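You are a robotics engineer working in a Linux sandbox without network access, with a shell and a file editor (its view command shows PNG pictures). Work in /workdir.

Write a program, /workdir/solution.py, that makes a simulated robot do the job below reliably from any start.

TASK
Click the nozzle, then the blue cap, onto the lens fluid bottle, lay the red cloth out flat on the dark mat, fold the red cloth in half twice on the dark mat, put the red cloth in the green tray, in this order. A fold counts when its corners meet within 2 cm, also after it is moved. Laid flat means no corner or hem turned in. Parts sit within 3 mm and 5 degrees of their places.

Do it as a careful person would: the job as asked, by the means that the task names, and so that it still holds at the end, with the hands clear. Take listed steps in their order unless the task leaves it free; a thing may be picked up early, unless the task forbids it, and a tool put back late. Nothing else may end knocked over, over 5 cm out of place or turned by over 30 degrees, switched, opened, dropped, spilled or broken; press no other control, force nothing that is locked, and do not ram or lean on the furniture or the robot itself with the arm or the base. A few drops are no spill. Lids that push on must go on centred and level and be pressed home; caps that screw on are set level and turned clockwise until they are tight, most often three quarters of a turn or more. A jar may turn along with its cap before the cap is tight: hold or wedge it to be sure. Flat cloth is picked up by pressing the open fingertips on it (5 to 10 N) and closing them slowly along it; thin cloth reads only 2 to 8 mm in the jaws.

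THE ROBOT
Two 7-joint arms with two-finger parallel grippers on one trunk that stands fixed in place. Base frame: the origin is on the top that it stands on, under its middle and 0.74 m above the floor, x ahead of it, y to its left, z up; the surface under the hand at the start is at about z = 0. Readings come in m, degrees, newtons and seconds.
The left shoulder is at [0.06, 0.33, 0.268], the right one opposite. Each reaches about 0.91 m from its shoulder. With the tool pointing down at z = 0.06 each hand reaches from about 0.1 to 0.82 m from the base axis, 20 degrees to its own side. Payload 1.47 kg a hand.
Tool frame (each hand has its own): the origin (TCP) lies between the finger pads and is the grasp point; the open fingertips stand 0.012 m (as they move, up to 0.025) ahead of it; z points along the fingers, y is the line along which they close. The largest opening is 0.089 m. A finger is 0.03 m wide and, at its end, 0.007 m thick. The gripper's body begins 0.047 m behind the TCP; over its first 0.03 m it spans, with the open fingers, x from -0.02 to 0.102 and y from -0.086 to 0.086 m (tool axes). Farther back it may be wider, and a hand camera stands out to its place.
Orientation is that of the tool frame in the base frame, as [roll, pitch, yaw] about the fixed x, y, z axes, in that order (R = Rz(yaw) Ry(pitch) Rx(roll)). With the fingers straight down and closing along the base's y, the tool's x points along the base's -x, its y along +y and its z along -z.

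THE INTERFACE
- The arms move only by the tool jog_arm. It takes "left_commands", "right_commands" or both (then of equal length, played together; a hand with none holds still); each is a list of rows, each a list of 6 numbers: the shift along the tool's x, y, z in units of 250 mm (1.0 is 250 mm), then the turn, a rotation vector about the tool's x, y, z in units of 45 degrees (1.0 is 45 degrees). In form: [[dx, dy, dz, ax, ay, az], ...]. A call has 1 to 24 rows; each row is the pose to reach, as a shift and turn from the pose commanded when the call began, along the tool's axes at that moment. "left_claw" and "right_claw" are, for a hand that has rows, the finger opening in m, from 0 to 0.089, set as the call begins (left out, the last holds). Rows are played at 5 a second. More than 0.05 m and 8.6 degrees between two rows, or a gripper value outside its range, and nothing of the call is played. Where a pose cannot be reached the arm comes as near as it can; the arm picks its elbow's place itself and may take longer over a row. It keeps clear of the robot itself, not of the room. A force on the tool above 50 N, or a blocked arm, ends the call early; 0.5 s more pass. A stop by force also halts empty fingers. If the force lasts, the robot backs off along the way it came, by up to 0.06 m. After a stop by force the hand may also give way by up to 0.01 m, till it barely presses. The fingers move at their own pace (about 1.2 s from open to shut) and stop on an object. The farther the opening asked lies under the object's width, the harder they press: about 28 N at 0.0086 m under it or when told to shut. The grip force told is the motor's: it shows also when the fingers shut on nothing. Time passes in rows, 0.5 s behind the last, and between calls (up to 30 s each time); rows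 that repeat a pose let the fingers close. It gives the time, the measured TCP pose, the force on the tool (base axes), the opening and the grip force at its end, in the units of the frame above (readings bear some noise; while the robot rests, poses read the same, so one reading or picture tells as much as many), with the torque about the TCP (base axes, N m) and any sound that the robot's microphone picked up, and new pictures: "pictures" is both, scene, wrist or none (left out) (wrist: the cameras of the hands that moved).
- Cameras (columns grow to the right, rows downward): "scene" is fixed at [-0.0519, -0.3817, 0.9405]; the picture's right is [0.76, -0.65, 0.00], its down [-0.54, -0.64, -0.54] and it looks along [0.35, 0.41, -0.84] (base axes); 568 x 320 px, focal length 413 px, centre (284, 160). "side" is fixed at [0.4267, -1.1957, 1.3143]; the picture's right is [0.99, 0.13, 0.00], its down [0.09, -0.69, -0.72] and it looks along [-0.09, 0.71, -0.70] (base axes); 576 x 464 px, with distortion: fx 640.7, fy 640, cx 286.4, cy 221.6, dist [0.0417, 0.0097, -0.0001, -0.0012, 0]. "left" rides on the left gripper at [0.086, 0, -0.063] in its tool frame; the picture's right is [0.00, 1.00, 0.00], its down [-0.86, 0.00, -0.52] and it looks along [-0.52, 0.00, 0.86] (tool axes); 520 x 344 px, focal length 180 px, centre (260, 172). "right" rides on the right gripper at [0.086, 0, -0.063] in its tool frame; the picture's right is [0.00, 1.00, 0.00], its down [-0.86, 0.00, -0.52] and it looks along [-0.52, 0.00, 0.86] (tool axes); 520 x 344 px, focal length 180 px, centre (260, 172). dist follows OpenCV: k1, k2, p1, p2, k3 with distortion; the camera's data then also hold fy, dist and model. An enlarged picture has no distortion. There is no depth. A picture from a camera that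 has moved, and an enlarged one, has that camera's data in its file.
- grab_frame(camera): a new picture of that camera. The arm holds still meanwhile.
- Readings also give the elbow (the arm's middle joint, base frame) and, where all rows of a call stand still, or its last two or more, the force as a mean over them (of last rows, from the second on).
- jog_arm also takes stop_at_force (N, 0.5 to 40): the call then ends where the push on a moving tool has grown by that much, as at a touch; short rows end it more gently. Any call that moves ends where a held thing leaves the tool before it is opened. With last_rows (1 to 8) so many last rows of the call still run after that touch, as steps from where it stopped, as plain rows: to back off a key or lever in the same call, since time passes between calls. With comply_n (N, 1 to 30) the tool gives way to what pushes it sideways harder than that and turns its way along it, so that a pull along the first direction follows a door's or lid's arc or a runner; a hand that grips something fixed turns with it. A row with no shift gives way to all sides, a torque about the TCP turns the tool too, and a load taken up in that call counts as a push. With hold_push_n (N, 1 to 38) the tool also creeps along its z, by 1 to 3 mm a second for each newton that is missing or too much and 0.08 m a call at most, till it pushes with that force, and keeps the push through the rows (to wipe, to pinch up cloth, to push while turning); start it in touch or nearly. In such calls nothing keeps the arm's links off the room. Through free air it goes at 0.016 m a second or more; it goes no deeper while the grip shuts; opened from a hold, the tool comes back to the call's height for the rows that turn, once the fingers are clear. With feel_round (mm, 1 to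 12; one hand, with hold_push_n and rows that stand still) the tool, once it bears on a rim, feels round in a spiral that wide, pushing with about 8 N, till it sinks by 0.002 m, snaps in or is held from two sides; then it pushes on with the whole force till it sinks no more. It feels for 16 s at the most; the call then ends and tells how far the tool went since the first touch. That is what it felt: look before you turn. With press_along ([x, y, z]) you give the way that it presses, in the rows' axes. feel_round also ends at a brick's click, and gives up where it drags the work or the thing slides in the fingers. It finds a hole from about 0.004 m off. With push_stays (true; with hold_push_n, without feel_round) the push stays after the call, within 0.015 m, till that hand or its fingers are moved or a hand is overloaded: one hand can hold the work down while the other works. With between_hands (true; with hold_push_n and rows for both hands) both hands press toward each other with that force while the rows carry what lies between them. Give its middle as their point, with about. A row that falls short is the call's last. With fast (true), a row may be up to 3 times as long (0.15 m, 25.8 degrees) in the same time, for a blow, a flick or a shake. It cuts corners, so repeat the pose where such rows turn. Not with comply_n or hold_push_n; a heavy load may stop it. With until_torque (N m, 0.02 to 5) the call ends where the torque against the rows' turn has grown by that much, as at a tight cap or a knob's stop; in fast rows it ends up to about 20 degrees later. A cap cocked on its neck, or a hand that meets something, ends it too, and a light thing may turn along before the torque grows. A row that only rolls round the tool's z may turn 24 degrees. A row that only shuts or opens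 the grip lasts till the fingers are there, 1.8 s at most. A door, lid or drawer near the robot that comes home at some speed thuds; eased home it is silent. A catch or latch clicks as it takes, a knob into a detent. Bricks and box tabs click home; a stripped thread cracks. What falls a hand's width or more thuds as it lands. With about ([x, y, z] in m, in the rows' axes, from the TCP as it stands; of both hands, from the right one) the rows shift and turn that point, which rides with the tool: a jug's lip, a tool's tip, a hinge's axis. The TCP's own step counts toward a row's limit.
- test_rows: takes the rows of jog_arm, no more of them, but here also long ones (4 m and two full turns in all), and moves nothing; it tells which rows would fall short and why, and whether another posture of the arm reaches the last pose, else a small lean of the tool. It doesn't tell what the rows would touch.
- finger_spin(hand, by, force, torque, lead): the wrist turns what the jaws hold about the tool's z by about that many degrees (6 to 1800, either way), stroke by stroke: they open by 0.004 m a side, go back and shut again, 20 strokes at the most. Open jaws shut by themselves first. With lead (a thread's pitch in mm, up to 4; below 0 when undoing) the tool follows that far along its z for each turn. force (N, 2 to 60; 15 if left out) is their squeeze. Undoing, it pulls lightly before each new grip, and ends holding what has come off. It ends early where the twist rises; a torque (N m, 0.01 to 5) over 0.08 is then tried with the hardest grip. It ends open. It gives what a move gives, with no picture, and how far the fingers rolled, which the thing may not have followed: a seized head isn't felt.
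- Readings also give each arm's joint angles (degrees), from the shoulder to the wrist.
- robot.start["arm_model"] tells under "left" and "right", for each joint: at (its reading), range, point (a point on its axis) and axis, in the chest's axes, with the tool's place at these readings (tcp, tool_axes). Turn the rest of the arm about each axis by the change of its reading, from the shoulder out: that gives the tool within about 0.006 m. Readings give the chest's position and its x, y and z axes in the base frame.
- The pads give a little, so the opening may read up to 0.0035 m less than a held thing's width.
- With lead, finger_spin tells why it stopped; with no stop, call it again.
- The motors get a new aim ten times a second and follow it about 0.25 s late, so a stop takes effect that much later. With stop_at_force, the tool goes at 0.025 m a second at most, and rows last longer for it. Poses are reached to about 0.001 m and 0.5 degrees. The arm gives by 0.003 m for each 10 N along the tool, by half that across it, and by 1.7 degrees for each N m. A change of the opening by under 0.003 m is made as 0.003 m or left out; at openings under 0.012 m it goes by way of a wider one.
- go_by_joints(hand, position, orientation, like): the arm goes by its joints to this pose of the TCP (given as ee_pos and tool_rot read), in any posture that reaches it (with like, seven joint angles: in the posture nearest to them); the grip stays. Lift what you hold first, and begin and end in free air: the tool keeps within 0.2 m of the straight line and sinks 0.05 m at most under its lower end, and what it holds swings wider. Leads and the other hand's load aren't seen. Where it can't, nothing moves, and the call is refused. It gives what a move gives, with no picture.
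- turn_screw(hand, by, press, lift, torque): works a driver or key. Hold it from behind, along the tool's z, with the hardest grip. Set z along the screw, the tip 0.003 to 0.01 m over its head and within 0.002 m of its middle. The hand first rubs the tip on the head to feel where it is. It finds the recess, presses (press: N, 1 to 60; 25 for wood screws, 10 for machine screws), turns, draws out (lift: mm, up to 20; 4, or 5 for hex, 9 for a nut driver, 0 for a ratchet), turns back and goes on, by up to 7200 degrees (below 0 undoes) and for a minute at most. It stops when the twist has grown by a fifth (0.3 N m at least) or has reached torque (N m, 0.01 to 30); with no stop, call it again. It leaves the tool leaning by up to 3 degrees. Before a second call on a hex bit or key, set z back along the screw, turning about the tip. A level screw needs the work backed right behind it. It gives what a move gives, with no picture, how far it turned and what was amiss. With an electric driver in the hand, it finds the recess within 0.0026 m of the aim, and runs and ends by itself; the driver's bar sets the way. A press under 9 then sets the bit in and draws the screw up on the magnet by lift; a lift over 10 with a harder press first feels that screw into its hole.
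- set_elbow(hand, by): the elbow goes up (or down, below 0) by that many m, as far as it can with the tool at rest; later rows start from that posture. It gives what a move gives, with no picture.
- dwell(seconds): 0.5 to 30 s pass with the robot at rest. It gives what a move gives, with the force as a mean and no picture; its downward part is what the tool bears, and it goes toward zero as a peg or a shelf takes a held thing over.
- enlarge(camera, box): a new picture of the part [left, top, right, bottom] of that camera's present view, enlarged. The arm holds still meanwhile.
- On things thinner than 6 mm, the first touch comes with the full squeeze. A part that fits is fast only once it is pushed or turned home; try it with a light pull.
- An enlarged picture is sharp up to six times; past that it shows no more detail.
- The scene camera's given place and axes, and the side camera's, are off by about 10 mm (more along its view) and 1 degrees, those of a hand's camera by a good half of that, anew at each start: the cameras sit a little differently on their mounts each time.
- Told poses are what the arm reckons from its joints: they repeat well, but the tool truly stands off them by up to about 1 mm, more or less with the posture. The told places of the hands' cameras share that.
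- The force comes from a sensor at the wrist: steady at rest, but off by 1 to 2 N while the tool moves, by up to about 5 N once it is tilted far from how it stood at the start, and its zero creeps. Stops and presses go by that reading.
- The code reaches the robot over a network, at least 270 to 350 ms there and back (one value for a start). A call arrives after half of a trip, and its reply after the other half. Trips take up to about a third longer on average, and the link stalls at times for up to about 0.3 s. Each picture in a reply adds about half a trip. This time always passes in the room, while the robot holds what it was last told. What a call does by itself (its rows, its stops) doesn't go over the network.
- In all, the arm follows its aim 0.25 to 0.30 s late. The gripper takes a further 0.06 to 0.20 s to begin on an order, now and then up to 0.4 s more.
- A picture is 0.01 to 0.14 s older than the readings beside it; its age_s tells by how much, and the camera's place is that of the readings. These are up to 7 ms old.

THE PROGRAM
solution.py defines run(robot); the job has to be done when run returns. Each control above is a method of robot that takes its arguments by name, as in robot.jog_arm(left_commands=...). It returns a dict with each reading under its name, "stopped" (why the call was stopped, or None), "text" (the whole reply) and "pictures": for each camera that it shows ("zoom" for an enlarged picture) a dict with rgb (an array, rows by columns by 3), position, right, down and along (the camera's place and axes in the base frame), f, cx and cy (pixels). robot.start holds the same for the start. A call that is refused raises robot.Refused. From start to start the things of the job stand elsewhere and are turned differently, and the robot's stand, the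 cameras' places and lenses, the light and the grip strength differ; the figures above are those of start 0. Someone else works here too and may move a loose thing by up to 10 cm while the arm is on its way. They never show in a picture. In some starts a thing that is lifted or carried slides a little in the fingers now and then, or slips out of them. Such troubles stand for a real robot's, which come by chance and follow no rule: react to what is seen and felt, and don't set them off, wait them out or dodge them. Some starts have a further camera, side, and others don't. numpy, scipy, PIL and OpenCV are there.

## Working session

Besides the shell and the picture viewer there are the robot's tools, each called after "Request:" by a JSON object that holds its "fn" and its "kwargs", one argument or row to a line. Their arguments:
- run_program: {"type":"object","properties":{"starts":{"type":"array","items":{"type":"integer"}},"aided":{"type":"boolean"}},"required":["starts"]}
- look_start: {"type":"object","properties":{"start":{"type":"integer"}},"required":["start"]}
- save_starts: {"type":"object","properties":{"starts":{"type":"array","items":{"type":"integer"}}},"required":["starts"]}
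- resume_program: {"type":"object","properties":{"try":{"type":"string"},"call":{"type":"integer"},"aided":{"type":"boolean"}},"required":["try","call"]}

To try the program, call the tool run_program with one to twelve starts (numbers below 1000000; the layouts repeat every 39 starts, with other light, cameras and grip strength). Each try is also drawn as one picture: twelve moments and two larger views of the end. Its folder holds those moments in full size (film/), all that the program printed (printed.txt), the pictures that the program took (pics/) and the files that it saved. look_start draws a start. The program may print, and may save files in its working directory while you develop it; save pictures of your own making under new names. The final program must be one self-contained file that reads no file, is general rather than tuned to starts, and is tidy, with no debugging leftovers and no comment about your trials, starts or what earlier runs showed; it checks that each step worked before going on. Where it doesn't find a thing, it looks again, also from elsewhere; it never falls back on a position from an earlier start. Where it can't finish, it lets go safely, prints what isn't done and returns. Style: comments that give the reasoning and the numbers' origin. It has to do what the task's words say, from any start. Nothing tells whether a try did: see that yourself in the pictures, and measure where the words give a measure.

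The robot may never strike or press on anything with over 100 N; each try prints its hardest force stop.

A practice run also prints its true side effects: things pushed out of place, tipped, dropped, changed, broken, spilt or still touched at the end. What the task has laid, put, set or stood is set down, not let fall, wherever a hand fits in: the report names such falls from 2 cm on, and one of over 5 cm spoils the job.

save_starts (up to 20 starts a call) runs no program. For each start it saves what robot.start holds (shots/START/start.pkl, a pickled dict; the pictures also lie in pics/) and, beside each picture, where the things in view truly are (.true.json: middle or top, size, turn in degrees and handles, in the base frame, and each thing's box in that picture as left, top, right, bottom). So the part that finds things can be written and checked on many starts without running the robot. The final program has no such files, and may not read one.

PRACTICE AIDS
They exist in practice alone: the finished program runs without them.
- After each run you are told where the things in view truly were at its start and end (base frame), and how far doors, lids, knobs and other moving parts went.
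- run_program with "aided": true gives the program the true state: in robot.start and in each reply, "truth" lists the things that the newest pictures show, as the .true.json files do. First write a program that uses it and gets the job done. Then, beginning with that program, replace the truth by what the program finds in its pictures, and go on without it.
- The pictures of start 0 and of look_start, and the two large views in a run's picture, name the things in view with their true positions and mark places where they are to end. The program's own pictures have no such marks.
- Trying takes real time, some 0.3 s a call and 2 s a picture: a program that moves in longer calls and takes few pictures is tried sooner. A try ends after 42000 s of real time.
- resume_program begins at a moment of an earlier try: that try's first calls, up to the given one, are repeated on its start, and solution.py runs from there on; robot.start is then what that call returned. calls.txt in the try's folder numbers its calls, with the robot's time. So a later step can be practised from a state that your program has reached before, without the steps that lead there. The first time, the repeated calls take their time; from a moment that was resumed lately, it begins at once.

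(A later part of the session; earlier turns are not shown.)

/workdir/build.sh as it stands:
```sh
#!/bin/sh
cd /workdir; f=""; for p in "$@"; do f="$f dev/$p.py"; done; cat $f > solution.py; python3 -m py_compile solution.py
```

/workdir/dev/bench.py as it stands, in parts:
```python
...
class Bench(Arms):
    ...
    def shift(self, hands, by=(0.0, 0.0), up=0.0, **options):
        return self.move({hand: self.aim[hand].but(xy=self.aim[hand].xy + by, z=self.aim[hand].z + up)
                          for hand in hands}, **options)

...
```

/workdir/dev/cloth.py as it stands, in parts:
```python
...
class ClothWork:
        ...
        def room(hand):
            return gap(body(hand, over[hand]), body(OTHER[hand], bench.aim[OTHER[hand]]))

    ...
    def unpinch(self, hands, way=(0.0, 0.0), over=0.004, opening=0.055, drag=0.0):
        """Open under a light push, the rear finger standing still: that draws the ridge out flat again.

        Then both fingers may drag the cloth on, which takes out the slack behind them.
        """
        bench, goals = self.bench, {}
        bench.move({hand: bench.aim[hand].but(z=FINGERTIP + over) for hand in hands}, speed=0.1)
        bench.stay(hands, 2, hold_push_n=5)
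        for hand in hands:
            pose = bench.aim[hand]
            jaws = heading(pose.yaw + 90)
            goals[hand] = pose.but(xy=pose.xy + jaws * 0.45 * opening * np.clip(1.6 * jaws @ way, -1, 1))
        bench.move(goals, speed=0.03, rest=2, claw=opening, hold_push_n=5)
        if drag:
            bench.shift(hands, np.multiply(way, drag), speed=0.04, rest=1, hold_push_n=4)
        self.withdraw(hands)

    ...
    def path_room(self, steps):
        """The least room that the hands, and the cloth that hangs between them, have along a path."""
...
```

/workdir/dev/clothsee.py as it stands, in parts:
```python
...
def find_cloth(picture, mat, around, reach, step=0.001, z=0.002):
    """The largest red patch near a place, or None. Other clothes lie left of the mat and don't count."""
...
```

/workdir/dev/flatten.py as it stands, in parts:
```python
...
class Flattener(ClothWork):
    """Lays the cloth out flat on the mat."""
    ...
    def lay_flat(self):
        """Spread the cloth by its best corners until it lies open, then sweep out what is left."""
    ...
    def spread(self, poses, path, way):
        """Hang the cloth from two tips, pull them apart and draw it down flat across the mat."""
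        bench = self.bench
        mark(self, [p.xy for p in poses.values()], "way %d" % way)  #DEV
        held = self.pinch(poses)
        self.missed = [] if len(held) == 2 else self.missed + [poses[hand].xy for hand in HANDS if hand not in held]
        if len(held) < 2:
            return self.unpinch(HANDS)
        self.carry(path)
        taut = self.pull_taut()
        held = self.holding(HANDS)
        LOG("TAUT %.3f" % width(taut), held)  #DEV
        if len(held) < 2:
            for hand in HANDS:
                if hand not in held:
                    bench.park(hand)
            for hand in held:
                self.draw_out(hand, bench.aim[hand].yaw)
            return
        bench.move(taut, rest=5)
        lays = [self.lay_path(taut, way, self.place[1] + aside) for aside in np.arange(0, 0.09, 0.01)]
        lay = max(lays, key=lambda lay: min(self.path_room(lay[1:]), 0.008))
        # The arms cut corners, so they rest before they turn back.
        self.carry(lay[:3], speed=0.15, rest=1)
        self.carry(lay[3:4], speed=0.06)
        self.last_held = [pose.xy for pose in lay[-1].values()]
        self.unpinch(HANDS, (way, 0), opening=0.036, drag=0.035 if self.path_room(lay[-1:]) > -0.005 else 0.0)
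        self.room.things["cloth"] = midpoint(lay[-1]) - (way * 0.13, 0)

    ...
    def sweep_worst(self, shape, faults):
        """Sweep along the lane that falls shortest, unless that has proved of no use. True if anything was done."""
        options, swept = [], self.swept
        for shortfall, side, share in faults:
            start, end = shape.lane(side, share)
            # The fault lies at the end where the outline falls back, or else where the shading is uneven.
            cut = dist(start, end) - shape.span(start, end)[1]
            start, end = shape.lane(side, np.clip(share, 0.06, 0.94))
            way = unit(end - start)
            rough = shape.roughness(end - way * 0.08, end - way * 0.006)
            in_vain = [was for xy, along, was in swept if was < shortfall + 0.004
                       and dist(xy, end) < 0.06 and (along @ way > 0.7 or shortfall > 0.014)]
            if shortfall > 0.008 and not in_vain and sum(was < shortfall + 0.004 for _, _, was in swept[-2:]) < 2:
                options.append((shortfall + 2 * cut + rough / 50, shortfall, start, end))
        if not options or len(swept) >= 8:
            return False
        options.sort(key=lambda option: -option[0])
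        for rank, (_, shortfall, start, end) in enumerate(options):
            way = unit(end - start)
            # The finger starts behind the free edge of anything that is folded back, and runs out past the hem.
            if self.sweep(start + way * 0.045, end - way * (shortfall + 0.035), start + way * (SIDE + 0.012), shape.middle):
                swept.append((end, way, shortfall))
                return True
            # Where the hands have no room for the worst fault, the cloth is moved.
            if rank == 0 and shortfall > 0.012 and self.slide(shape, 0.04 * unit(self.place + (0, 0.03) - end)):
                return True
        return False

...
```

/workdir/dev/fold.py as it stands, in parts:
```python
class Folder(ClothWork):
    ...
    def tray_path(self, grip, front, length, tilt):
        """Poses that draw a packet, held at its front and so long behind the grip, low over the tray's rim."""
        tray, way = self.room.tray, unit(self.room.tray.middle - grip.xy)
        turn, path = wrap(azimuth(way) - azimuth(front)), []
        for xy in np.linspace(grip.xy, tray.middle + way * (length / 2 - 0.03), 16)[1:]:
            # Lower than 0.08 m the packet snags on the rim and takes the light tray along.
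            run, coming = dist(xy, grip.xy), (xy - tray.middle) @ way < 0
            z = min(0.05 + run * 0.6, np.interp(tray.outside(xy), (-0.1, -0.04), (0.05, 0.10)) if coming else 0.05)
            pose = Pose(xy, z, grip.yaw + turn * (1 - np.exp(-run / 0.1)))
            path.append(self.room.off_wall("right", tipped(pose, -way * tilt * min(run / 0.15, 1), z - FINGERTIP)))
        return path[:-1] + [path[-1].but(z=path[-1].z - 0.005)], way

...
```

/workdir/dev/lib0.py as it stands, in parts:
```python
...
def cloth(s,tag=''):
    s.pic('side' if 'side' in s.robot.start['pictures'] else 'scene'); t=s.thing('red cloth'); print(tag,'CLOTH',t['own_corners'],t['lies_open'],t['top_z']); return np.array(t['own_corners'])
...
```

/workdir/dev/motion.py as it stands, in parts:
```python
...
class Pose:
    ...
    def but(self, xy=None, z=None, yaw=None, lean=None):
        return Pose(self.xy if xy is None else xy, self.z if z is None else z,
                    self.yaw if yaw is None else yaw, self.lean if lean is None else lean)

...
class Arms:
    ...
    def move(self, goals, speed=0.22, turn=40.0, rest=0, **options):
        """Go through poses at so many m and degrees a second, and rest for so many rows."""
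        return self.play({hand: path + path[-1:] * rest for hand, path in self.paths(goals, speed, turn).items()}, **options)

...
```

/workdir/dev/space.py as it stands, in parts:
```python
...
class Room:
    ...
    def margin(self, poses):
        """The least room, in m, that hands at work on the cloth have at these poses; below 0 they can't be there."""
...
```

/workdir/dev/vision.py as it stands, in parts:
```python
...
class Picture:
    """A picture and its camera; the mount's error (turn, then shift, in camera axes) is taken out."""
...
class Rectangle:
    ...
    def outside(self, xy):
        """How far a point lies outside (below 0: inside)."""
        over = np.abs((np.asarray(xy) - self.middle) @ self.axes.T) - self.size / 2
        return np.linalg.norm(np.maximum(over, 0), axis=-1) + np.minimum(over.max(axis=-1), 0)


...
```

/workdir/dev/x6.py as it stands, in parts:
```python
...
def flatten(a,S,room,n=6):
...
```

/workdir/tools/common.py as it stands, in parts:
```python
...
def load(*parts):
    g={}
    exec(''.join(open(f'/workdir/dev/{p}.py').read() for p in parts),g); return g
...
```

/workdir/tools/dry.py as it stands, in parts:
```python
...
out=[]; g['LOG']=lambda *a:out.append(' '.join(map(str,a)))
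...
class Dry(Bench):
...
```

```bash
cd /workdir && python3 - <<'E'
p='dev/flatten.py'; s=open(p).read()
s=s.replace("drag=0.035 if self.path_room(lay[-1:]) > -0.005 else 0.0)","drag=0.035)")
open(p,'w').write(s)
p='dev/cloth.py'; s=open(p).read()
s=s.replace('''        if drag:
            bench.shift(hands, np.multiply(way, drag), speed=0.04, rest=1, hold_push_n=4)
''','''        goals = {hand: bench.aim[hand].but(xy=bench.aim[hand].xy + np.multiply(way, drag)) for hand in hands}
        if drag and self.room.margin(goals) > -0.005:
            bench.move(goals, speed=0.04, rest=1, hold_push_n=4)
''')
open(p,'w').write(s)
E
./build.sh motion vision space clothsee things bench assemble cloth flatten fold devtools aid aid2 aid3 r19
cat > /tmp/why.py <<'E'
import sys; sys.argv=['x']; exec(open('/workdir/tools/dry.py').read().split("if __name__")[0])
for st in (11,7,25,28,3,12,21):
  f=f'/workdir/runs/046_start{st}/data.pkl'
  for d in pickle.load(open(f,'rb')):
    if 'mid' not in d or d['tag']!='flat' or d['truth']['lies_open']<.78: continue
    b=Dry(st); sh=find_cloth(Picture(d['pic'],d['mount']),b.room.mat,d['mid'],0.26)
    for t in sh.tips: t.k=None
    fl=Flattener(b); out.clear(); it=iter([sh]); fl.view=lambda tag:next(it)
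    try: fl.lay_flat()
    except StopIteration: pass
    if any(l.startswith('SLIDE') for l in out):
        print(st,d['n'],'M',b.room.mat.middle,'B',b.room.things['bottle'],'out %.3f'%b.room.mat.outside(sh.line).max(),'tray %.3f'%b.room.tray.outside(sh.line).min(),[l for l in out if l.startswith(('SLIDE','SWEEP'))])
E
python3 /tmp/why.py
```

```text
11 3 M [0.405 0.23 ] B [ 0.405 -0.056] out -0.065 tray 0.039 ['SWEEP room -0.010 left [0.3469 0.0645] [0.2279 0.0645]', 'SLIDE room 0.075 left [0.503  0.3006] [0.0254 0.0309]']
11 4 M [0.405 0.23 ] B [ 0.405 -0.056] out -0.062 tray 0.046 ['SWEEP room -0.009 left [0.3439 0.0665] [0.2325 0.0644]', 'SLIDE room 0.075 left [0.5031 0.3054] [0.0254 0.0309]']
7 3 M [0.355 0.18 ] B [ 0.282 -0.086] out -0.045 tray 0.052 ['SWEEP room -0.001 left [0.2579 0.2559] [0.1892 0.2577]', 'SLIDE room 0.027 left [0.4622 0.0128] [ 0.036  -0.0175]']
25 3 M [0.355 0.23 ] B [ 0.306 -0.036] out -0.069 tray 0.093 ['SWEEP room -0.037 left [0.2747 0.335 ] [0.1682 0.328 ]', 'SLIDE room 0.038 left [0.448  0.1144] [ 0.0368 -0.0158]']
25 4 M [0.355 0.23 ] B [ 0.306 -0.036] out -0.063 tray 0.098 ['SWEEP room -0.031 left [0.252  0.3416] [0.1686 0.3328]', 'SLIDE room 0.035 left [0.4505 0.1216] [ 0.0367 -0.0159]']
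25 5 M [0.355 0.23 ] B [ 0.306 -0.036] out -0.057 tray 0.098 ['SWEEP room -0.033 left [0.2494 0.3407] [0.1664 0.3331]', 'SLIDE room 0.034 left [0.4515 0.1198] [ 0.0367 -0.0158]']
28 5 M [0.355 0.23 ] B [ 0.222 -0.048] out -0.052 tray 0.107 ['SWEEP room -0.045 right [0.3358 0.33  ] [0.151  0.3001]', 'SLIDE room 0.033 left [0.4551 0.1013] [ 0.0341 -0.0209]']
28 6 M [0.355 0.23 ] B [ 0.222 -0.048] out -0.055 tray 0.122 ['SWEEP room -0.030 right [0.3097 0.3376] [0.1456 0.3012]', 'SLIDE room 0.035 left [0.4529 0.1215] [ 0.0346 -0.0201]']
28 7 M [0.355 0.23 ] B [ 0.222 -0.048] out -0.017 tray 0.069 ['SWEEP room -0.014 left [0.373  0.2968] [0.2171 0.2926]', 'SLIDE room 0.016 left [0.5321 0.0535] [ 0.0319 -0.0241]']
28 8 M [0.355 0.23 ] B [ 0.222 -0.048] out 0.011 tray 0.074 ['SLIDE room 0.026 left [0.3054 0.2755] [-0.0113  0.0015]']
28 9 M [0.355 0.23 ] B [ 0.222 -0.048] out -0.055 tray 0.081 ['SWEEP room -0.049 left [0.2629 0.3115] [0.1544 0.3114]', 'SLIDE room 0.027 left [0.4616 0.0663] [ 0.0354 -0.0186]']
28 11 M [0.355 0.23 ] B [ 0.222 -0.048] out -0.048 tray 0.077 ['SWEEP room -0.033 left [0.2702 0.3054] [0.1688 0.3051]', 'SLIDE room 0.018 right [0.4749 0.0622] [ 0.0354 -0.0187]']
3 7 M [0.405 0.18 ] B [ 0.364 -0.093] out -0.064 tray 0.093 ['SWEEP room -0.007 left [0.3604 0.2513] [0.2278 0.2714]', 'SLIDE room 0.027 left [0.5147 0.0379] [ 0.0321 -0.0238]']
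3 12 M [0.405 0.18 ] B [ 0.364 -0.093] out -0.039 tray 0.082 ['SWEEP room -0.005 left [0.2845 0.1702] [0.278 0.283]', 'SLIDE room 0.034 left [0.5307 0.0322] [ 0.0343 -0.0207]']
3 13 M [0.405 0.18 ] B [ 0.364 -0.093] out -0.039 tray 0.080 ['SWEEP room -0.003 right [0.2903 0.0517] [ 0.2958 -0.0632]', 'SLIDE room 0.061 left [0.5181 0.2335] [0.022  0.0334]']
3 14 M [0.405 0.18 ] B [ 0.364 -0.093] out -0.038 tray 0.080 ['SWEEP room -0.004 left [0.2852 0.1699] [0.2787 0.2844]', 'SLIDE room 0.033 left [0.532  0.0299] [ 0.0341 -0.0209]']
3 15 M [0.405 0.18 ] B [ 0.364 -0.093] out -0.037 tray 0.079 ['SWEEP room -0.004 left [0.285  0.1701] [0.2795 0.2838]', 'SLIDE room 0.033 left [0.5318 0.0287] [ 0.0341 -0.0209]']
12 6 M [0.355 0.23 ] B [ 0.277 -0.048] out -0.022 tray 0.084 ['SWEEP room -0.003 left [0.371  0.2921] [0.2415 0.2857]', 'SLIDE room 0.019 left [0.5028 0.0723] [ 0.0336 -0.0217]']
12 12 M [0.355 0.23 ] B [ 0.277 -0.048] out 0.008 tray 0.063 ['SLIDE room 0.034 right [0.3134 0.0755] [-0.0242 -0.0103]']
21 8 M [0.405 0.18 ] B [ 0.028 -0.099] out -0.077 tray 0.038 ['SWEEP room -0.057 right [0.5351 0.0261] [0.5676 0.3153]', 'SLIDE room 0.110 left [0.2942 0.0753] [-0.0326 -0.0231]']
```

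```bash
cd /workdir && sed -i 's/end - way \* (shortfall + 0.035), start + way/end - way * (min(shortfall, 0.09) + 0.035), start + way/' dev/flatten.py && sed -i 's/tray.middle + way \* (length \/ 2 - 0.03)/tray.middle + way * (length \/ 2 - 0.018)/' dev/fold.py && ./build.sh motion vision space clothsee things bench assemble cloth flatten fold devtools aid aid2 aid3 r19 && grep -c "0.018), 16" solution.py
```

```text
1
```

Request:
{"fn": "run_program", "kwargs": {
  "starts": [7,11,14,26,21,25,3,12,19,22,28,23],
  "aided": true
}}

```text
start 7: the program ran to its end; ended at 611 s after 328 calls; force stops 0; side effects: none; picture: runs/047_start7/film.png
truly, at the start (base frame, m): lens fluid bottle middle [0.282, -0.086, 0.037], turned -90.0 degrees; white dropper nozzle middle [0.219, -0.109, 0.014], turned 65.0 degrees; blue dropper cap middle [0.157, -0.174, 0.01], turned -83.0 degrees; red cloth middle [0.253, -0.299, 0.016], its own corners [[0.167, -0.235, 0.01], [0.219, -0.281, 0.001], [0.233, -0.427, 0.001], [0.378, -0.292, 0.001]], 31% lying open; dark mat top [0.355, 0.18, 0.0], turned 90.0 degrees; cloth tray top [0.527, -0.219, 0.004], turned -115.0 degrees; pegged wooden platter middle [0.255, -0.62, 0.019], turned -90.0 degrees; green tray middle [0.527, -0.219, 0.011], turned -115.0 degrees
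truly, at the end (base frame, m): lens fluid bottle middle [0.282, -0.086, 0.037], turned -90.0 degrees; white dropper nozzle middle [0.219, -0.109, 0.014], turned 65.0 degrees; blue dropper cap middle [0.157, -0.174, 0.01], turned -83.0 degrees; red cloth middle [0.393, 0.158, 0.004], its own corners [[0.236, 0.176, 0.001], [0.254, 0.197, 0.001], [0.467, 0.03, 0.002], [0.476, 0.026, 0.001]], 46% lying open; dark mat top [0.355, 0.18, 0.0], turned 90.0 degrees; cloth tray top [0.527, -0.219, 0.004], turned -115.0 degrees; green tray middle [0.527, -0.219, 0.011], turned -115.0 degrees
flat8 sim/off:21 seq/off:23 seq/off:36 seq/light:21 badstrip

start 11: the program ran to its end; ended at 810 s after 428 calls; force stops 0; side effects: none; picture: runs/047_start11/film.png
truly, at the start (base frame, m): lens fluid bottle middle [0.405, -0.056, 0.037], turned -34.0 degrees; white dropper nozzle middle [0.264, -0.058, 0.014], turned -104.0 degrees; blue dropper cap middle [0.316, -0.09, 0.01], turned 132.0 degrees; red cloth middle [0.303, -0.249, 0.016], its own corners [[0.217, -0.185, 0.01], [0.269, -0.231, 0.001], [0.283, -0.377, 0.001], [0.428, -0.242, 0.001]], 31% lying open; dark mat top [0.405, 0.23, 0.0], turned 90.0 degrees; cloth tray top [0.576, -0.104, 0.004], turned -89.0 degrees; green tray middle [0.576, -0.104, 0.011], turned -89.0 degrees; pegged wooden platter middle [0.305, -0.57, 0.019], turned -90.0 degrees
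truly, at the end (base frame, m): lens fluid bottle middle [0.405, -0.056, 0.037], turned -34.0 degrees; white dropper nozzle middle [0.264, -0.058, 0.014], turned -104.0 degrees; blue dropper cap middle [0.316, -0.09, 0.01], turned 132.0 degrees; red cloth middle [0.562, -0.091, 0.011], its own corners [[0.506, 0.005, 0.024], [0.474, -0.141, 0.005], [0.465, -0.107, 0.026], [0.482, -0.005, 0.005]], 32% lying open; dark mat top [0.405, 0.23, 0.0], turned 90.0 degrees; cloth tray top [0.576, -0.105, 0.004], turned -90.0 degrees; folded green t-shirt middle [0.305, 0.601, 0.03], turned -89.0 degrees; folded orange t-shirt middle [0.311, 0.607, 0.01], turned -91.0 degrees; green tray middle [0.576, -0.105, 0.011], turned -90.0 degrees; small yellow t-shirt middle [0.588, 0.62, 0.035], its own corners (two of the hem, then the upper outer ends) [[0.491, 0.599, 0.002], [0.581, 0.585, 0.001], [0.66, 0.55, 0.001], [0.554, 0.718, 0.001]], the middle of its top edge [0.686, 0.659, 0.008], 23% lying open
flat9 sim/off:35 sim/off:19 sim/light:19 sim/off:26 none2 P115 nocarry P116 T151

start 14: the program ran to its end; ended at 890 s after 445 calls; force stops 0; side effects: none; picture: runs/047_start14/film.png
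truly, at the start (base frame, m): lens fluid bottle middle [0.359, -0.193, 0.037], turned 107.0 degrees; white dropper nozzle middle [0.349, -0.125, 0.014], turned 120.0 degrees; blue dropper cap middle [0.094, -0.091, 0.01], turned 68.0 degrees; red cloth middle [0.303, -0.299, 0.016], its own corners [[0.217, -0.235, 0.01], [0.269, -0.281, 0.001], [0.283, -0.427, 0.001], [0.428, -0.292, 0.001]], 31% lying open; dark mat top [0.405, 0.18, 0.0], turned 90.0 degrees; cloth tray top [0.564, -0.127, 0.004], turned -91.0 degrees; green tray middle [0.564, -0.127, 0.011], turned -91.0 degrees
truly, at the end (base frame, m): lens fluid bottle middle [0.359, -0.193, 0.037], turned 107.0 degrees; white dropper nozzle middle [0.349, -0.125, 0.014], turned 120.0 degrees; blue dropper cap middle [0.094, -0.091, 0.01], turned 68.0 degrees; red cloth middle [0.383, 0.155, 0.003], its own corners [[0.239, 0.211, 0.004], [0.421, 0.004, 0.001], [0.411, 0.002, 0.001], [0.24, 0.226, 0.001]], 49% lying open; dark mat top [0.405, 0.18, 0.0], turned 90.0 degrees; cloth tray top [0.564, -0.127, 0.004], turned -91.0 degrees; green tray middle [0.564, -0.127, 0.011], turned -91.0 degrees; folded green t-shirt middle [0.305, 0.551, 0.03], turned -89.0 degrees; small yellow t-shirt middle [0.588, 0.57, 0.035], its own corners (two of the hem, then the upper outer ends) [[0.491, 0.549, 0.002], [0.581, 0.535, 0.001], [0.66, 0.5, 0.001], [0.554, 0.668, 0.001]], the middle of its top edge [0.686, 0.609, 0.008], 23% lying open; folded orange t-shirt middle [0.311, 0.557, 0.01], turned -91.0 degrees
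flat17 none2 none2 none2

start 26: the program ran to its end; ended at 623 s after 333 calls; force stops 0; side effects: none; picture: runs/047_start26/film.png
truly, at the start (base frame, m): lens fluid bottle middle [0.131, -0.023, 0.037], turned 113.0 degrees; white dropper nozzle middle [0.32, -0.08, 0.014], turned 135.0 degrees; blue dropper cap middle [0.187, -0.176, 0.01], turned 23.0 degrees; red cloth middle [0.303, -0.299, 0.016], its own corners [[0.217, -0.235, 0.01], [0.269, -0.281, 0.001], [0.283, -0.427, 0.001], [0.428, -0.292, 0.001]], 31% lying open; dark mat top [0.405, 0.18, 0.0], turned 90.0 degrees; cloth tray top [0.537, -0.179, 0.004], turned -77.0 degrees; pegged wooden platter middle [0.305, -0.62, 0.019], turned -90.0 degrees; green tray middle [0.537, -0.179, 0.011], turned -77.0 degrees
truly, at the end (base frame, m): lens fluid bottle middle [0.131, -0.023, 0.037], turned 113.0 degrees; white dropper nozzle middle [0.32, -0.08, 0.014], turned 135.0 degrees; blue dropper cap middle [0.187, -0.176, 0.01], turned 23.0 degrees; red cloth middle [0.538, -0.168, 0.008], its own corners [[0.452, -0.123, 0.005], [0.452, -0.122, 0.007], [0.451, -0.125, 0.007], [0.451, -0.125, 0.005]], 26% lying open; dark mat top [0.405, 0.18, 0.0], turned 90.0 degrees; cloth tray top [0.537, -0.179, 0.004], turned -77.0 degrees; folded green t-shirt middle [0.305, 0.551, 0.03], turned -89.0 degrees; folded orange t-shirt middle [0.311, 0.557, 0.01], turned -91.0 degrees; green tray middle [0.537, -0.179, 0.011], turned -77.0 degrees; small yellow t-shirt middle [0.588, 0.57, 0.035], its own corners (two of the hem, then the upper outer ends) [[0.491, 0.549, 0.002], [0.581, 0.535, 0.001], [0.66, 0.5, 0.001], [0.554, 0.668, 0.001]], the middle of its top edge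 [0.686, 0.609, 0.008], 23% lying open
flat6 sim/light:36 sim/off:36 seq/off:23 seq/off:23 P20 T4

start 21: the program ran to its end; ended at 773 s after 399 calls; force stops 0; side effects: none; picture: runs/047_start21/film.png
truly, at the start (base frame, m): lens fluid bottle middle [0.028, -0.099, 0.037], turned -138.0 degrees; white dropper nozzle middle [0.317, -0.109, 0.014], turned -106.0 degrees; blue dropper cap middle [0.2, -0.09, 0.01], turned 28.0 degrees; red cloth middle [0.266, -0.307, 0.017], its own corners [[0.186, -0.239, 0.006], [0.224, -0.316, 0.001], [0.254, -0.434, 0.001], [0.366, -0.292, 0.001]], 30% lying open; dark mat top [0.405, 0.18, 0.0], turned 90.0 degrees; cloth tray top [0.546, -0.159, 0.004], turned -110.0 degrees; pegged wooden platter middle [0.305, -0.62, 0.019], turned -90.0 degrees; green tray middle [0.546, -0.159, 0.011], turned -110.0 degrees; nylon glide ring middle [0.12, -0.545, 0.006], turned 90.0 degrees
truly, at the end (base frame, m): lens fluid bottle middle [0.028, -0.099, 0.037], turned -138.0 degrees; white dropper nozzle middle [0.317, -0.109, 0.014], turned -106.0 degrees; blue dropper cap middle [0.2, -0.09, 0.01], turned 28.0 degrees; red cloth middle [0.548, -0.148, 0.007], its own corners [[0.458, -0.11, 0.007], [0.46, -0.111, 0.008], [0.458, -0.115, 0.005], [0.458, -0.11, 0.006]], 26% lying open; dark mat top [0.405, 0.18, 0.0], turned 90.0 degrees; cloth tray top [0.546, -0.159, 0.004], turned -110.0 degrees; folded green t-shirt middle [0.305, 0.551, 0.03], turned -89.0 degrees; folded orange t-shirt middle [0.311, 0.556, 0.01], turned -91.0 degrees; green tray middle [0.546, -0.159, 0.011], turned -110.0 degrees; small yellow t-shirt middle [0.589, 0.57, 0.035], its own corners (two of the hem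, then the upper outer ends) [[0.491, 0.548, 0.002], [0.581, 0.534, 0.001], [0.66, 0.499, 0.001], [0.554, 0.668, 0.001]], the middle of its top edge [0.686, 0.609, 0.008], 23% lying open
flat15 seq/off:36 P10 T5

start 25: the program ran to its end; ended at 738 s after 394 calls; force stops 0; side effects: none; picture: runs/047_start25/film.png
truly, at the start (base frame, m): lens fluid bottle middle [0.306, -0.036, 0.037], turned 66.0 degrees; white dropper nozzle middle [0.059, 0.089, 0.014], turned 155.0 degrees; blue dropper cap middle [0.316, -0.115, 0.01], turned -132.0 degrees; red cloth middle [0.221, -0.227, 0.017], its own corners [[0.149, -0.159, 0.001], [0.181, -0.246, 0.001], [0.21, -0.346, 0.001], [0.339, -0.263, 0.001]], 28% lying open; dark mat top [0.355, 0.23, 0.0], turned 90.0 degrees; cloth tray top [0.515, -0.124, 0.004], turned -70.0 degrees; green tray middle [0.515, -0.124, 0.011], turned -70.0 degrees; pegged wooden platter middle [0.255, -0.57, 0.019], turned -90.0 degrees
truly, at the end (base frame, m): lens fluid bottle middle [0.306, -0.036, 0.037], turned 66.0 degrees; white dropper nozzle middle [0.059, 0.089, 0.014], turned 155.0 degrees; blue dropper cap middle [0.316, -0.115, 0.01], turned -132.0 degrees; red cloth middle [0.526, -0.116, 0.009], its own corners [[0.442, -0.09, 0.016], [0.451, -0.053, 0.011], [0.453, -0.047, 0.011], [0.481, -0.044, 0.012]], 26% lying open; dark mat top [0.355, 0.23, 0.0], turned 90.0 degrees; cloth tray top [0.515, -0.124, 0.004], turned -70.0 degrees; folded green t-shirt middle [0.255, 0.601, 0.03], turned -89.0 degrees; folded orange t-shirt middle [0.261, 0.607, 0.01], turned -91.0 degrees; green tray middle [0.515, -0.124, 0.011], turned -70.0 degrees; small yellow t-shirt middle [0.538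, 0.62, 0.035], its own corners (two of the hem, then the upper outer ends) [[0.441, 0.599, 0.002], [0.531, 0.585, 0.001], [0.61, 0.549, 0.001], [0.504, 0.718, 0.001]], the middle of its top edge [0.636, 0.659, 0.008], 23% lying open
flat9 sim/light:23 seq/light:60 sim/light:23 none2 P32 T60

start 3: the program ran to its end; ended at 620 s after 342 calls; force stops 0; side effects: none; picture: runs/047_start3/film.png
truly, at the start (base frame, m): lens fluid bottle middle [0.364, -0.093, 0.037], turned 169.0 degrees; white dropper nozzle middle [0.146, -0.059, 0.014], turned 163.0 degrees; blue dropper cap middle [0.216, -0.139, 0.01], turned -54.0 degrees; red cloth middle [0.258, -0.297, 0.015], its own corners [[0.187, -0.221, 0.002], [0.149, -0.289, 0.017], [0.249, -0.437, 0.001], [0.346, -0.272, 0.001]], 31% lying open; dark mat top [0.405, 0.18, 0.0], turned 90.0 degrees; cloth tray top [0.601, -0.198, 0.004], turned -91.0 degrees; green tray middle [0.601, -0.198, 0.011], turned -91.0 degrees; pegged wooden platter middle [0.305, -0.62, 0.019], turned -90.0 degrees
truly, at the end (base frame, m): lens fluid bottle middle [0.364, -0.093, 0.037], turned 169.0 degrees; white dropper nozzle middle [0.146, -0.059, 0.014], turned 163.0 degrees; blue dropper cap middle [0.216, -0.139, 0.01], turned -54.0 degrees; red cloth middle [0.61, -0.186, 0.007], its own corners [[0.528, -0.121, 0.006], [0.525, -0.165, 0.009], [0.531, -0.128, 0.005], [0.533, -0.124, 0.006]], 28% lying open; dark mat top [0.405, 0.18, 0.0], turned 90.0 degrees; cloth tray top [0.601, -0.198, 0.004], turned -91.0 degrees; folded green t-shirt middle [0.305, 0.551, 0.03], turned -89.0 degrees; folded orange t-shirt middle [0.311, 0.557, 0.01], turned -91.0 degrees; green tray middle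 [0.601, -0.198, 0.011], turned -91.0 degrees; small yellow t-shirt middle [0.588, 0.57, 0.035], its own corners (two of the hem, then the upper outer ends) [[0.491, 0.549, 0.002], [0.581, 0.535, 0.001], [0.66, 0.5, 0.001], [0.554, 0.668, 0.001]], the middle of its top edge [0.686, 0.609, 0.008], 23% lying open
flat6 seq/off:23 seq/off:103 sim/light:30 seq/off:23 P36 T44

start 12: the program ran to its end; ended at 746 s after 362 calls; force stops 0; side effects: none; picture: runs/047_start12/film.png
truly, at the start (base frame, m): lens fluid bottle middle [0.277, -0.048, 0.037], turned 26.0 degrees; white dropper nozzle middle [0.088, -0.145, 0.014], turned -46.0 degrees; blue dropper cap middle [0.262, -0.133, 0.01], turned 2.0 degrees; red cloth middle [0.252, -0.249, 0.016], its own corners [[0.167, -0.185, 0.011], [0.219, -0.231, 0.001], [0.233, -0.377, 0.001], [0.367, -0.237, 0.001]], 30% lying open; dark mat top [0.355, 0.23, 0.0], turned 90.0 degrees; cloth tray top [0.472, -0.157, 0.004], turned -85.0 degrees; green tray middle [0.472, -0.157, 0.011], turned -85.0 degrees
truly, at the end (base frame, m): lens fluid bottle middle [0.277, -0.048, 0.037], turned 26.0 degrees; white dropper nozzle middle [0.088, -0.145, 0.014], turned -46.0 degrees; blue dropper cap middle [0.262, -0.133, 0.01], turned 2.0 degrees; red cloth middle [0.349, 0.154, 0.003], its own corners [[0.224, 0.307, 0.003], [0.207, 0.025, 0.007], [0.472, 0.006, 0.001], [0.491, 0.272, 0.001]], 91% lying open; dark mat top [0.355, 0.23, 0.0], turned 90.0 degrees; cloth tray top [0.473, -0.157, 0.004], turned -83.0 degrees; small yellow t-shirt middle [0.538, 0.62, 0.035], its own corners (two of the hem, then the upper outer ends) [[0.441, 0.599, 0.002], [0.531, 0.585, 0.001], [0.61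, 0.549, 0.001], [0.504, 0.718, 0.001]], the middle of its top edge [0.636, 0.659, 0.008], 23% lying open; folded green t-shirt middle [0.255, 0.601, 0.03], turned -89.0 degrees; folded orange t-shirt middle [0.261, 0.607, 0.01], turned -91.0 degrees
EXC

start 19: the program ran to its end; ended at 715 s after 383 calls; force stops 0; side effects: none; picture: runs/047_start19/film.png
truly, at the start (base frame, m): lens fluid bottle middle [0.21, -0.084, 0.037], turned 160.0 degrees; white dropper nozzle middle [0.317, -0.089, 0.014], turned 106.0 degrees; blue dropper cap middle [0.065, -0.077, 0.01], turned 168.0 degrees; red cloth middle [0.282, -0.295, 0.016], its own corners [[0.199, -0.232, 0.001], [0.243, -0.3, 0.003], [0.268, -0.424, 0.001], [0.416, -0.324, 0.001]], 31% lying open; dark mat top [0.405, 0.18, 0.0], turned 90.0 degrees; cloth tray top [0.569, -0.175, 0.004], turned -67.0 degrees; pegged wooden platter middle [0.305, -0.62, 0.019], turned -90.0 degrees; window handle middle [0.779, -0.543, 0.537], turned to 0.0 degrees (shut 0.0, open 90.0); green tray middle [0.569, -0.175, 0.011], turned -67.0 degrees
truly, at the end (base frame, m): lens fluid bottle middle [0.21, -0.084, 0.037], turned 160.0 degrees; white dropper nozzle middle [0.317, -0.089, 0.014], turned 106.0 degrees; blue dropper cap middle [0.065, -0.077, 0.01], turned 168.0 degrees; red cloth middle [0.37, 0.158, 0.003], its own corners [[0.279, 0.186, 0.01], [0.278, 0.18, 0.001], [0.278, 0.191, 0.001], [0.278, 0.194, 0.006]], 27% lying open; dark mat top [0.405, 0.18, 0.0], turned 90.0 degrees; cloth tray top [0.569, -0.175, 0.004], turned -67.0 degrees; folded green t-shirt middle [0.305, 0.551, 0.03], turned -89.0 degrees; folded orange t-shirt middle [0.311, 0.557, 0.01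], turned -91.0 degrees; green tray middle [0.569, -0.175, 0.011], turned -67.0 degrees; small yellow t-shirt middle [0.588, 0.57, 0.035], its own corners (two of the hem, then the upper outer ends) [[0.491, 0.549, 0.002], [0.581, 0.535, 0.001], [0.66, 0.5, 0.001], [0.554, 0.668, 0.001]], the middle of its top edge [0.686, 0.609, 0.008], 23% lying open
truly, parts that move: window handle turns from 0 (shut) to 90 (open) degrees: 0 at the start, 0 to 0 on the way, 0 at the end
flat8 sim/off:19 sim/light:47 sim/off:19 seq/light:19 P15 nocarry P14 nocarry

start 22: the program ran to its end; ended at 596 s after 294 calls; force stops 0; side effects: none; picture: runs/047_start22/film.png
truly, at the start (base frame, m): lens fluid bottle middle [0.323, -0.135, 0.037], turned 177.0 degrees; white dropper nozzle middle [0.348, -0.072, 0.014], turned -137.0 degrees; blue dropper cap middle [0.226, -0.105, 0.01], turned 157.0 degrees; red cloth middle [0.261, -0.256, 0.019], its own corners [[0.176, -0.188, 0.001], [0.228, -0.244, 0.001], [0.259, -0.371, 0.001], [0.386, -0.28, 0.001]], 28% lying open; dark mat top [0.405, 0.23, 0.0], turned 90.0 degrees; cloth tray top [0.514, -0.052, 0.004], turned -93.0 degrees; green tray middle [0.514, -0.052, 0.011], turned -93.0 degrees
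truly, at the end (base frame, m): lens fluid bottle middle [0.323, -0.135, 0.037], turned 177.0 degrees; white dropper nozzle middle [0.348, -0.072, 0.014], turned -137.0 degrees; blue dropper cap middle [0.226, -0.105, 0.01], turned 157.0 degrees; red cloth middle [0.404, 0.246, 0.003], its own corners [[0.52, 0.081, 0.007], [0.242, 0.128, 0.001], [0.284, 0.393, 0.003], [0.562, 0.363, 0.001]], 91% lying open; dark mat top [0.405, 0.23, 0.0], turned 90.0 degrees; cloth tray top [0.514, -0.052, 0.004], turned -93.0 degrees; folded green t-shirt middle [0.305, 0.601, 0.03], turned -89.0 degrees; folded orange t-shirt middle [0.311, 0.607, 0.01], turned -91.0 degrees; green tray middle [0.514, -0.052, 0.011], turned -93.0 degrees; small yellow t-shirt middle [0.588, 0.62, 0.035], its own corners (two of the hem, then the upper outer ends) [[0.491, 0.599, 0.002], [0.581, 0.585, 0.001], [0.66, 0.55, 0.001], [0.554, 0.718, 0.001]], the middle of its top edge [0.686, 0.659, 0.008], 23% lying open
EXC

start 28: the program ran to its end; ended at 609 s after 304 calls; force stops 0; side effects: none; picture: runs/047_start28/film.png
truly, at the start (base frame, m): lens fluid bottle middle [0.222, -0.048, 0.037], turned 12.0 degrees; white dropper nozzle middle [0.257, -0.113, 0.014], turned -81.0 degrees; blue dropper cap middle [0.113, -0.085, 0.01], turned -26.0 degrees; red cloth middle [0.253, -0.249, 0.016], its own corners [[0.167, -0.185, 0.01], [0.219, -0.231, 0.001], [0.233, -0.377, 0.001], [0.378, -0.242, 0.001]], 31% lying open; dark mat top [0.355, 0.23, 0.0], turned 90.0 degrees; cloth tray top [0.527, -0.166, 0.004], turned -95.0 degrees; window handle middle [0.729, -0.493, 0.537], turned to 0.0 degrees (shut 0.0, open 90.0); green tray middle [0.527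, -0.166, 0.011], turned -95.0 degrees; pegged wooden platter middle [0.255, -0.57, 0.019], turned -90.0 degrees
truly, at the end (base frame, m): lens fluid bottle middle [0.222, -0.048, 0.037], turned 12.0 degrees; white dropper nozzle middle [0.257, -0.113, 0.014], turned -81.0 degrees; blue dropper cap middle [0.113, -0.085, 0.01], turned -26.0 degrees; red cloth middle [0.495, 0.185, 0.004], its own corners [[0.362, 0.05, 0.009], [0.453, 0.311, 0.001], [0.554, 0.322, 0.008], [0.546, 0.047, 0.003]], 60% lying open; dark mat top [0.355, 0.23, 0.0], turned 90.0 degrees; cloth tray top [0.527, -0.166, 0.004], turned -95.0 degrees; green tray middle [0.527, -0.166, 0.011], turned -95.0 degrees; small yellow t-shirt middle [0.538, 0.62, 0.035], its own corners (two of the hem, then the upper outer ends) [[0.441, 0.599, 0.002], [0.531, 0.585, 0.001], [0.61, 0.549, 0.001], [0.504, 0.718, 0.001]], the middle of its top edge [0.636, 0.659, 0.008], 23% lying open; folded green t-shirt middle [0.255, 0.601, 0.03], turned -89.0 degrees; folded orange t-shirt middle [0.261, 0.607, 0.01], turned -91.0 degrees
truly, parts that move: window handle turns from 0 (shut) to 90 (open) degrees: 0 at the start, 0 to 0 on the way, 0 at the end
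EXC

start 23: the program ran to its end; ended at 827 s after 427 calls; force stops 0; side effects: none; picture: runs/047_start23/film.png
truly, at the start (base frame, m): lens fluid bottle middle [0.256, -0.204, 0.037], turned -105.0 degrees; white dropper nozzle middle [0.064, -0.095, 0.014], turned 48.0 degrees; blue dropper cap middle [0.098, -0.164, 0.01], turned -107.0 degrees; red cloth middle [0.302, -0.399, 0.016], its own corners [[0.217, -0.335, 0.01], [0.269, -0.381, 0.001], [0.283, -0.527, 0.001], [0.416, -0.387, 0.001]], 30% lying open; dark mat top [0.405, 0.08, 0.0], turned 90.0 degrees; cloth tray top [0.528, -0.346, 0.004], turned -90.0 degrees; green tray middle [0.528, -0.346, 0.011], turned -90.0 degrees; pegged wooden platter middle [0.305, -0.72, 0.019], turned -90.0 degrees; nylon glide ring middle [0.12, -0.645, 0.006], turned 90.0 degrees
truly, at the end (base frame, m): lens fluid bottle middle [0.256, -0.204, 0.037], turned -105.0 degrees; white dropper nozzle middle [0.064, -0.095, 0.014], turned 48.0 degrees; blue dropper cap middle [0.098, -0.164, 0.01], turned -107.0 degrees; red cloth middle [0.531, -0.34, 0.008], its own corners [[0.435, -0.317, 0.009], [0.436, -0.315, 0.013], [0.435, -0.315, 0.006], [0.448, -0.293, 0.005]], 27% lying open; dark mat top [0.405, 0.08, 0.0], turned 90.0 degrees; cloth tray top [0.529, -0.352, 0.004], turned -90.0 degrees; folded green t-shirt middle [0.305, 0.451, 0.03], turned -89.0 degrees; folded orange t-shirt middle [0.311, 0.456, 0.01], turned -91.0 degrees; green tray middle [0.529, -0.352, 0.011], turned -90.0 degrees; small yellow t-shirt middle [0.589, 0.47, 0.035], its own corners (two of the hem, then the upper outer ends) [[0.491, 0.448, 0.002], [0.581, 0.434, 0.001], [0.66, 0.399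, 0.001], [0.554, 0.568, 0.001]], the middle of its top edge [0.686, 0.509, 0.008], 23% lying open
flat11 sim/off:22 sim/off:40 sim/light:22 none2 P28 T28
```

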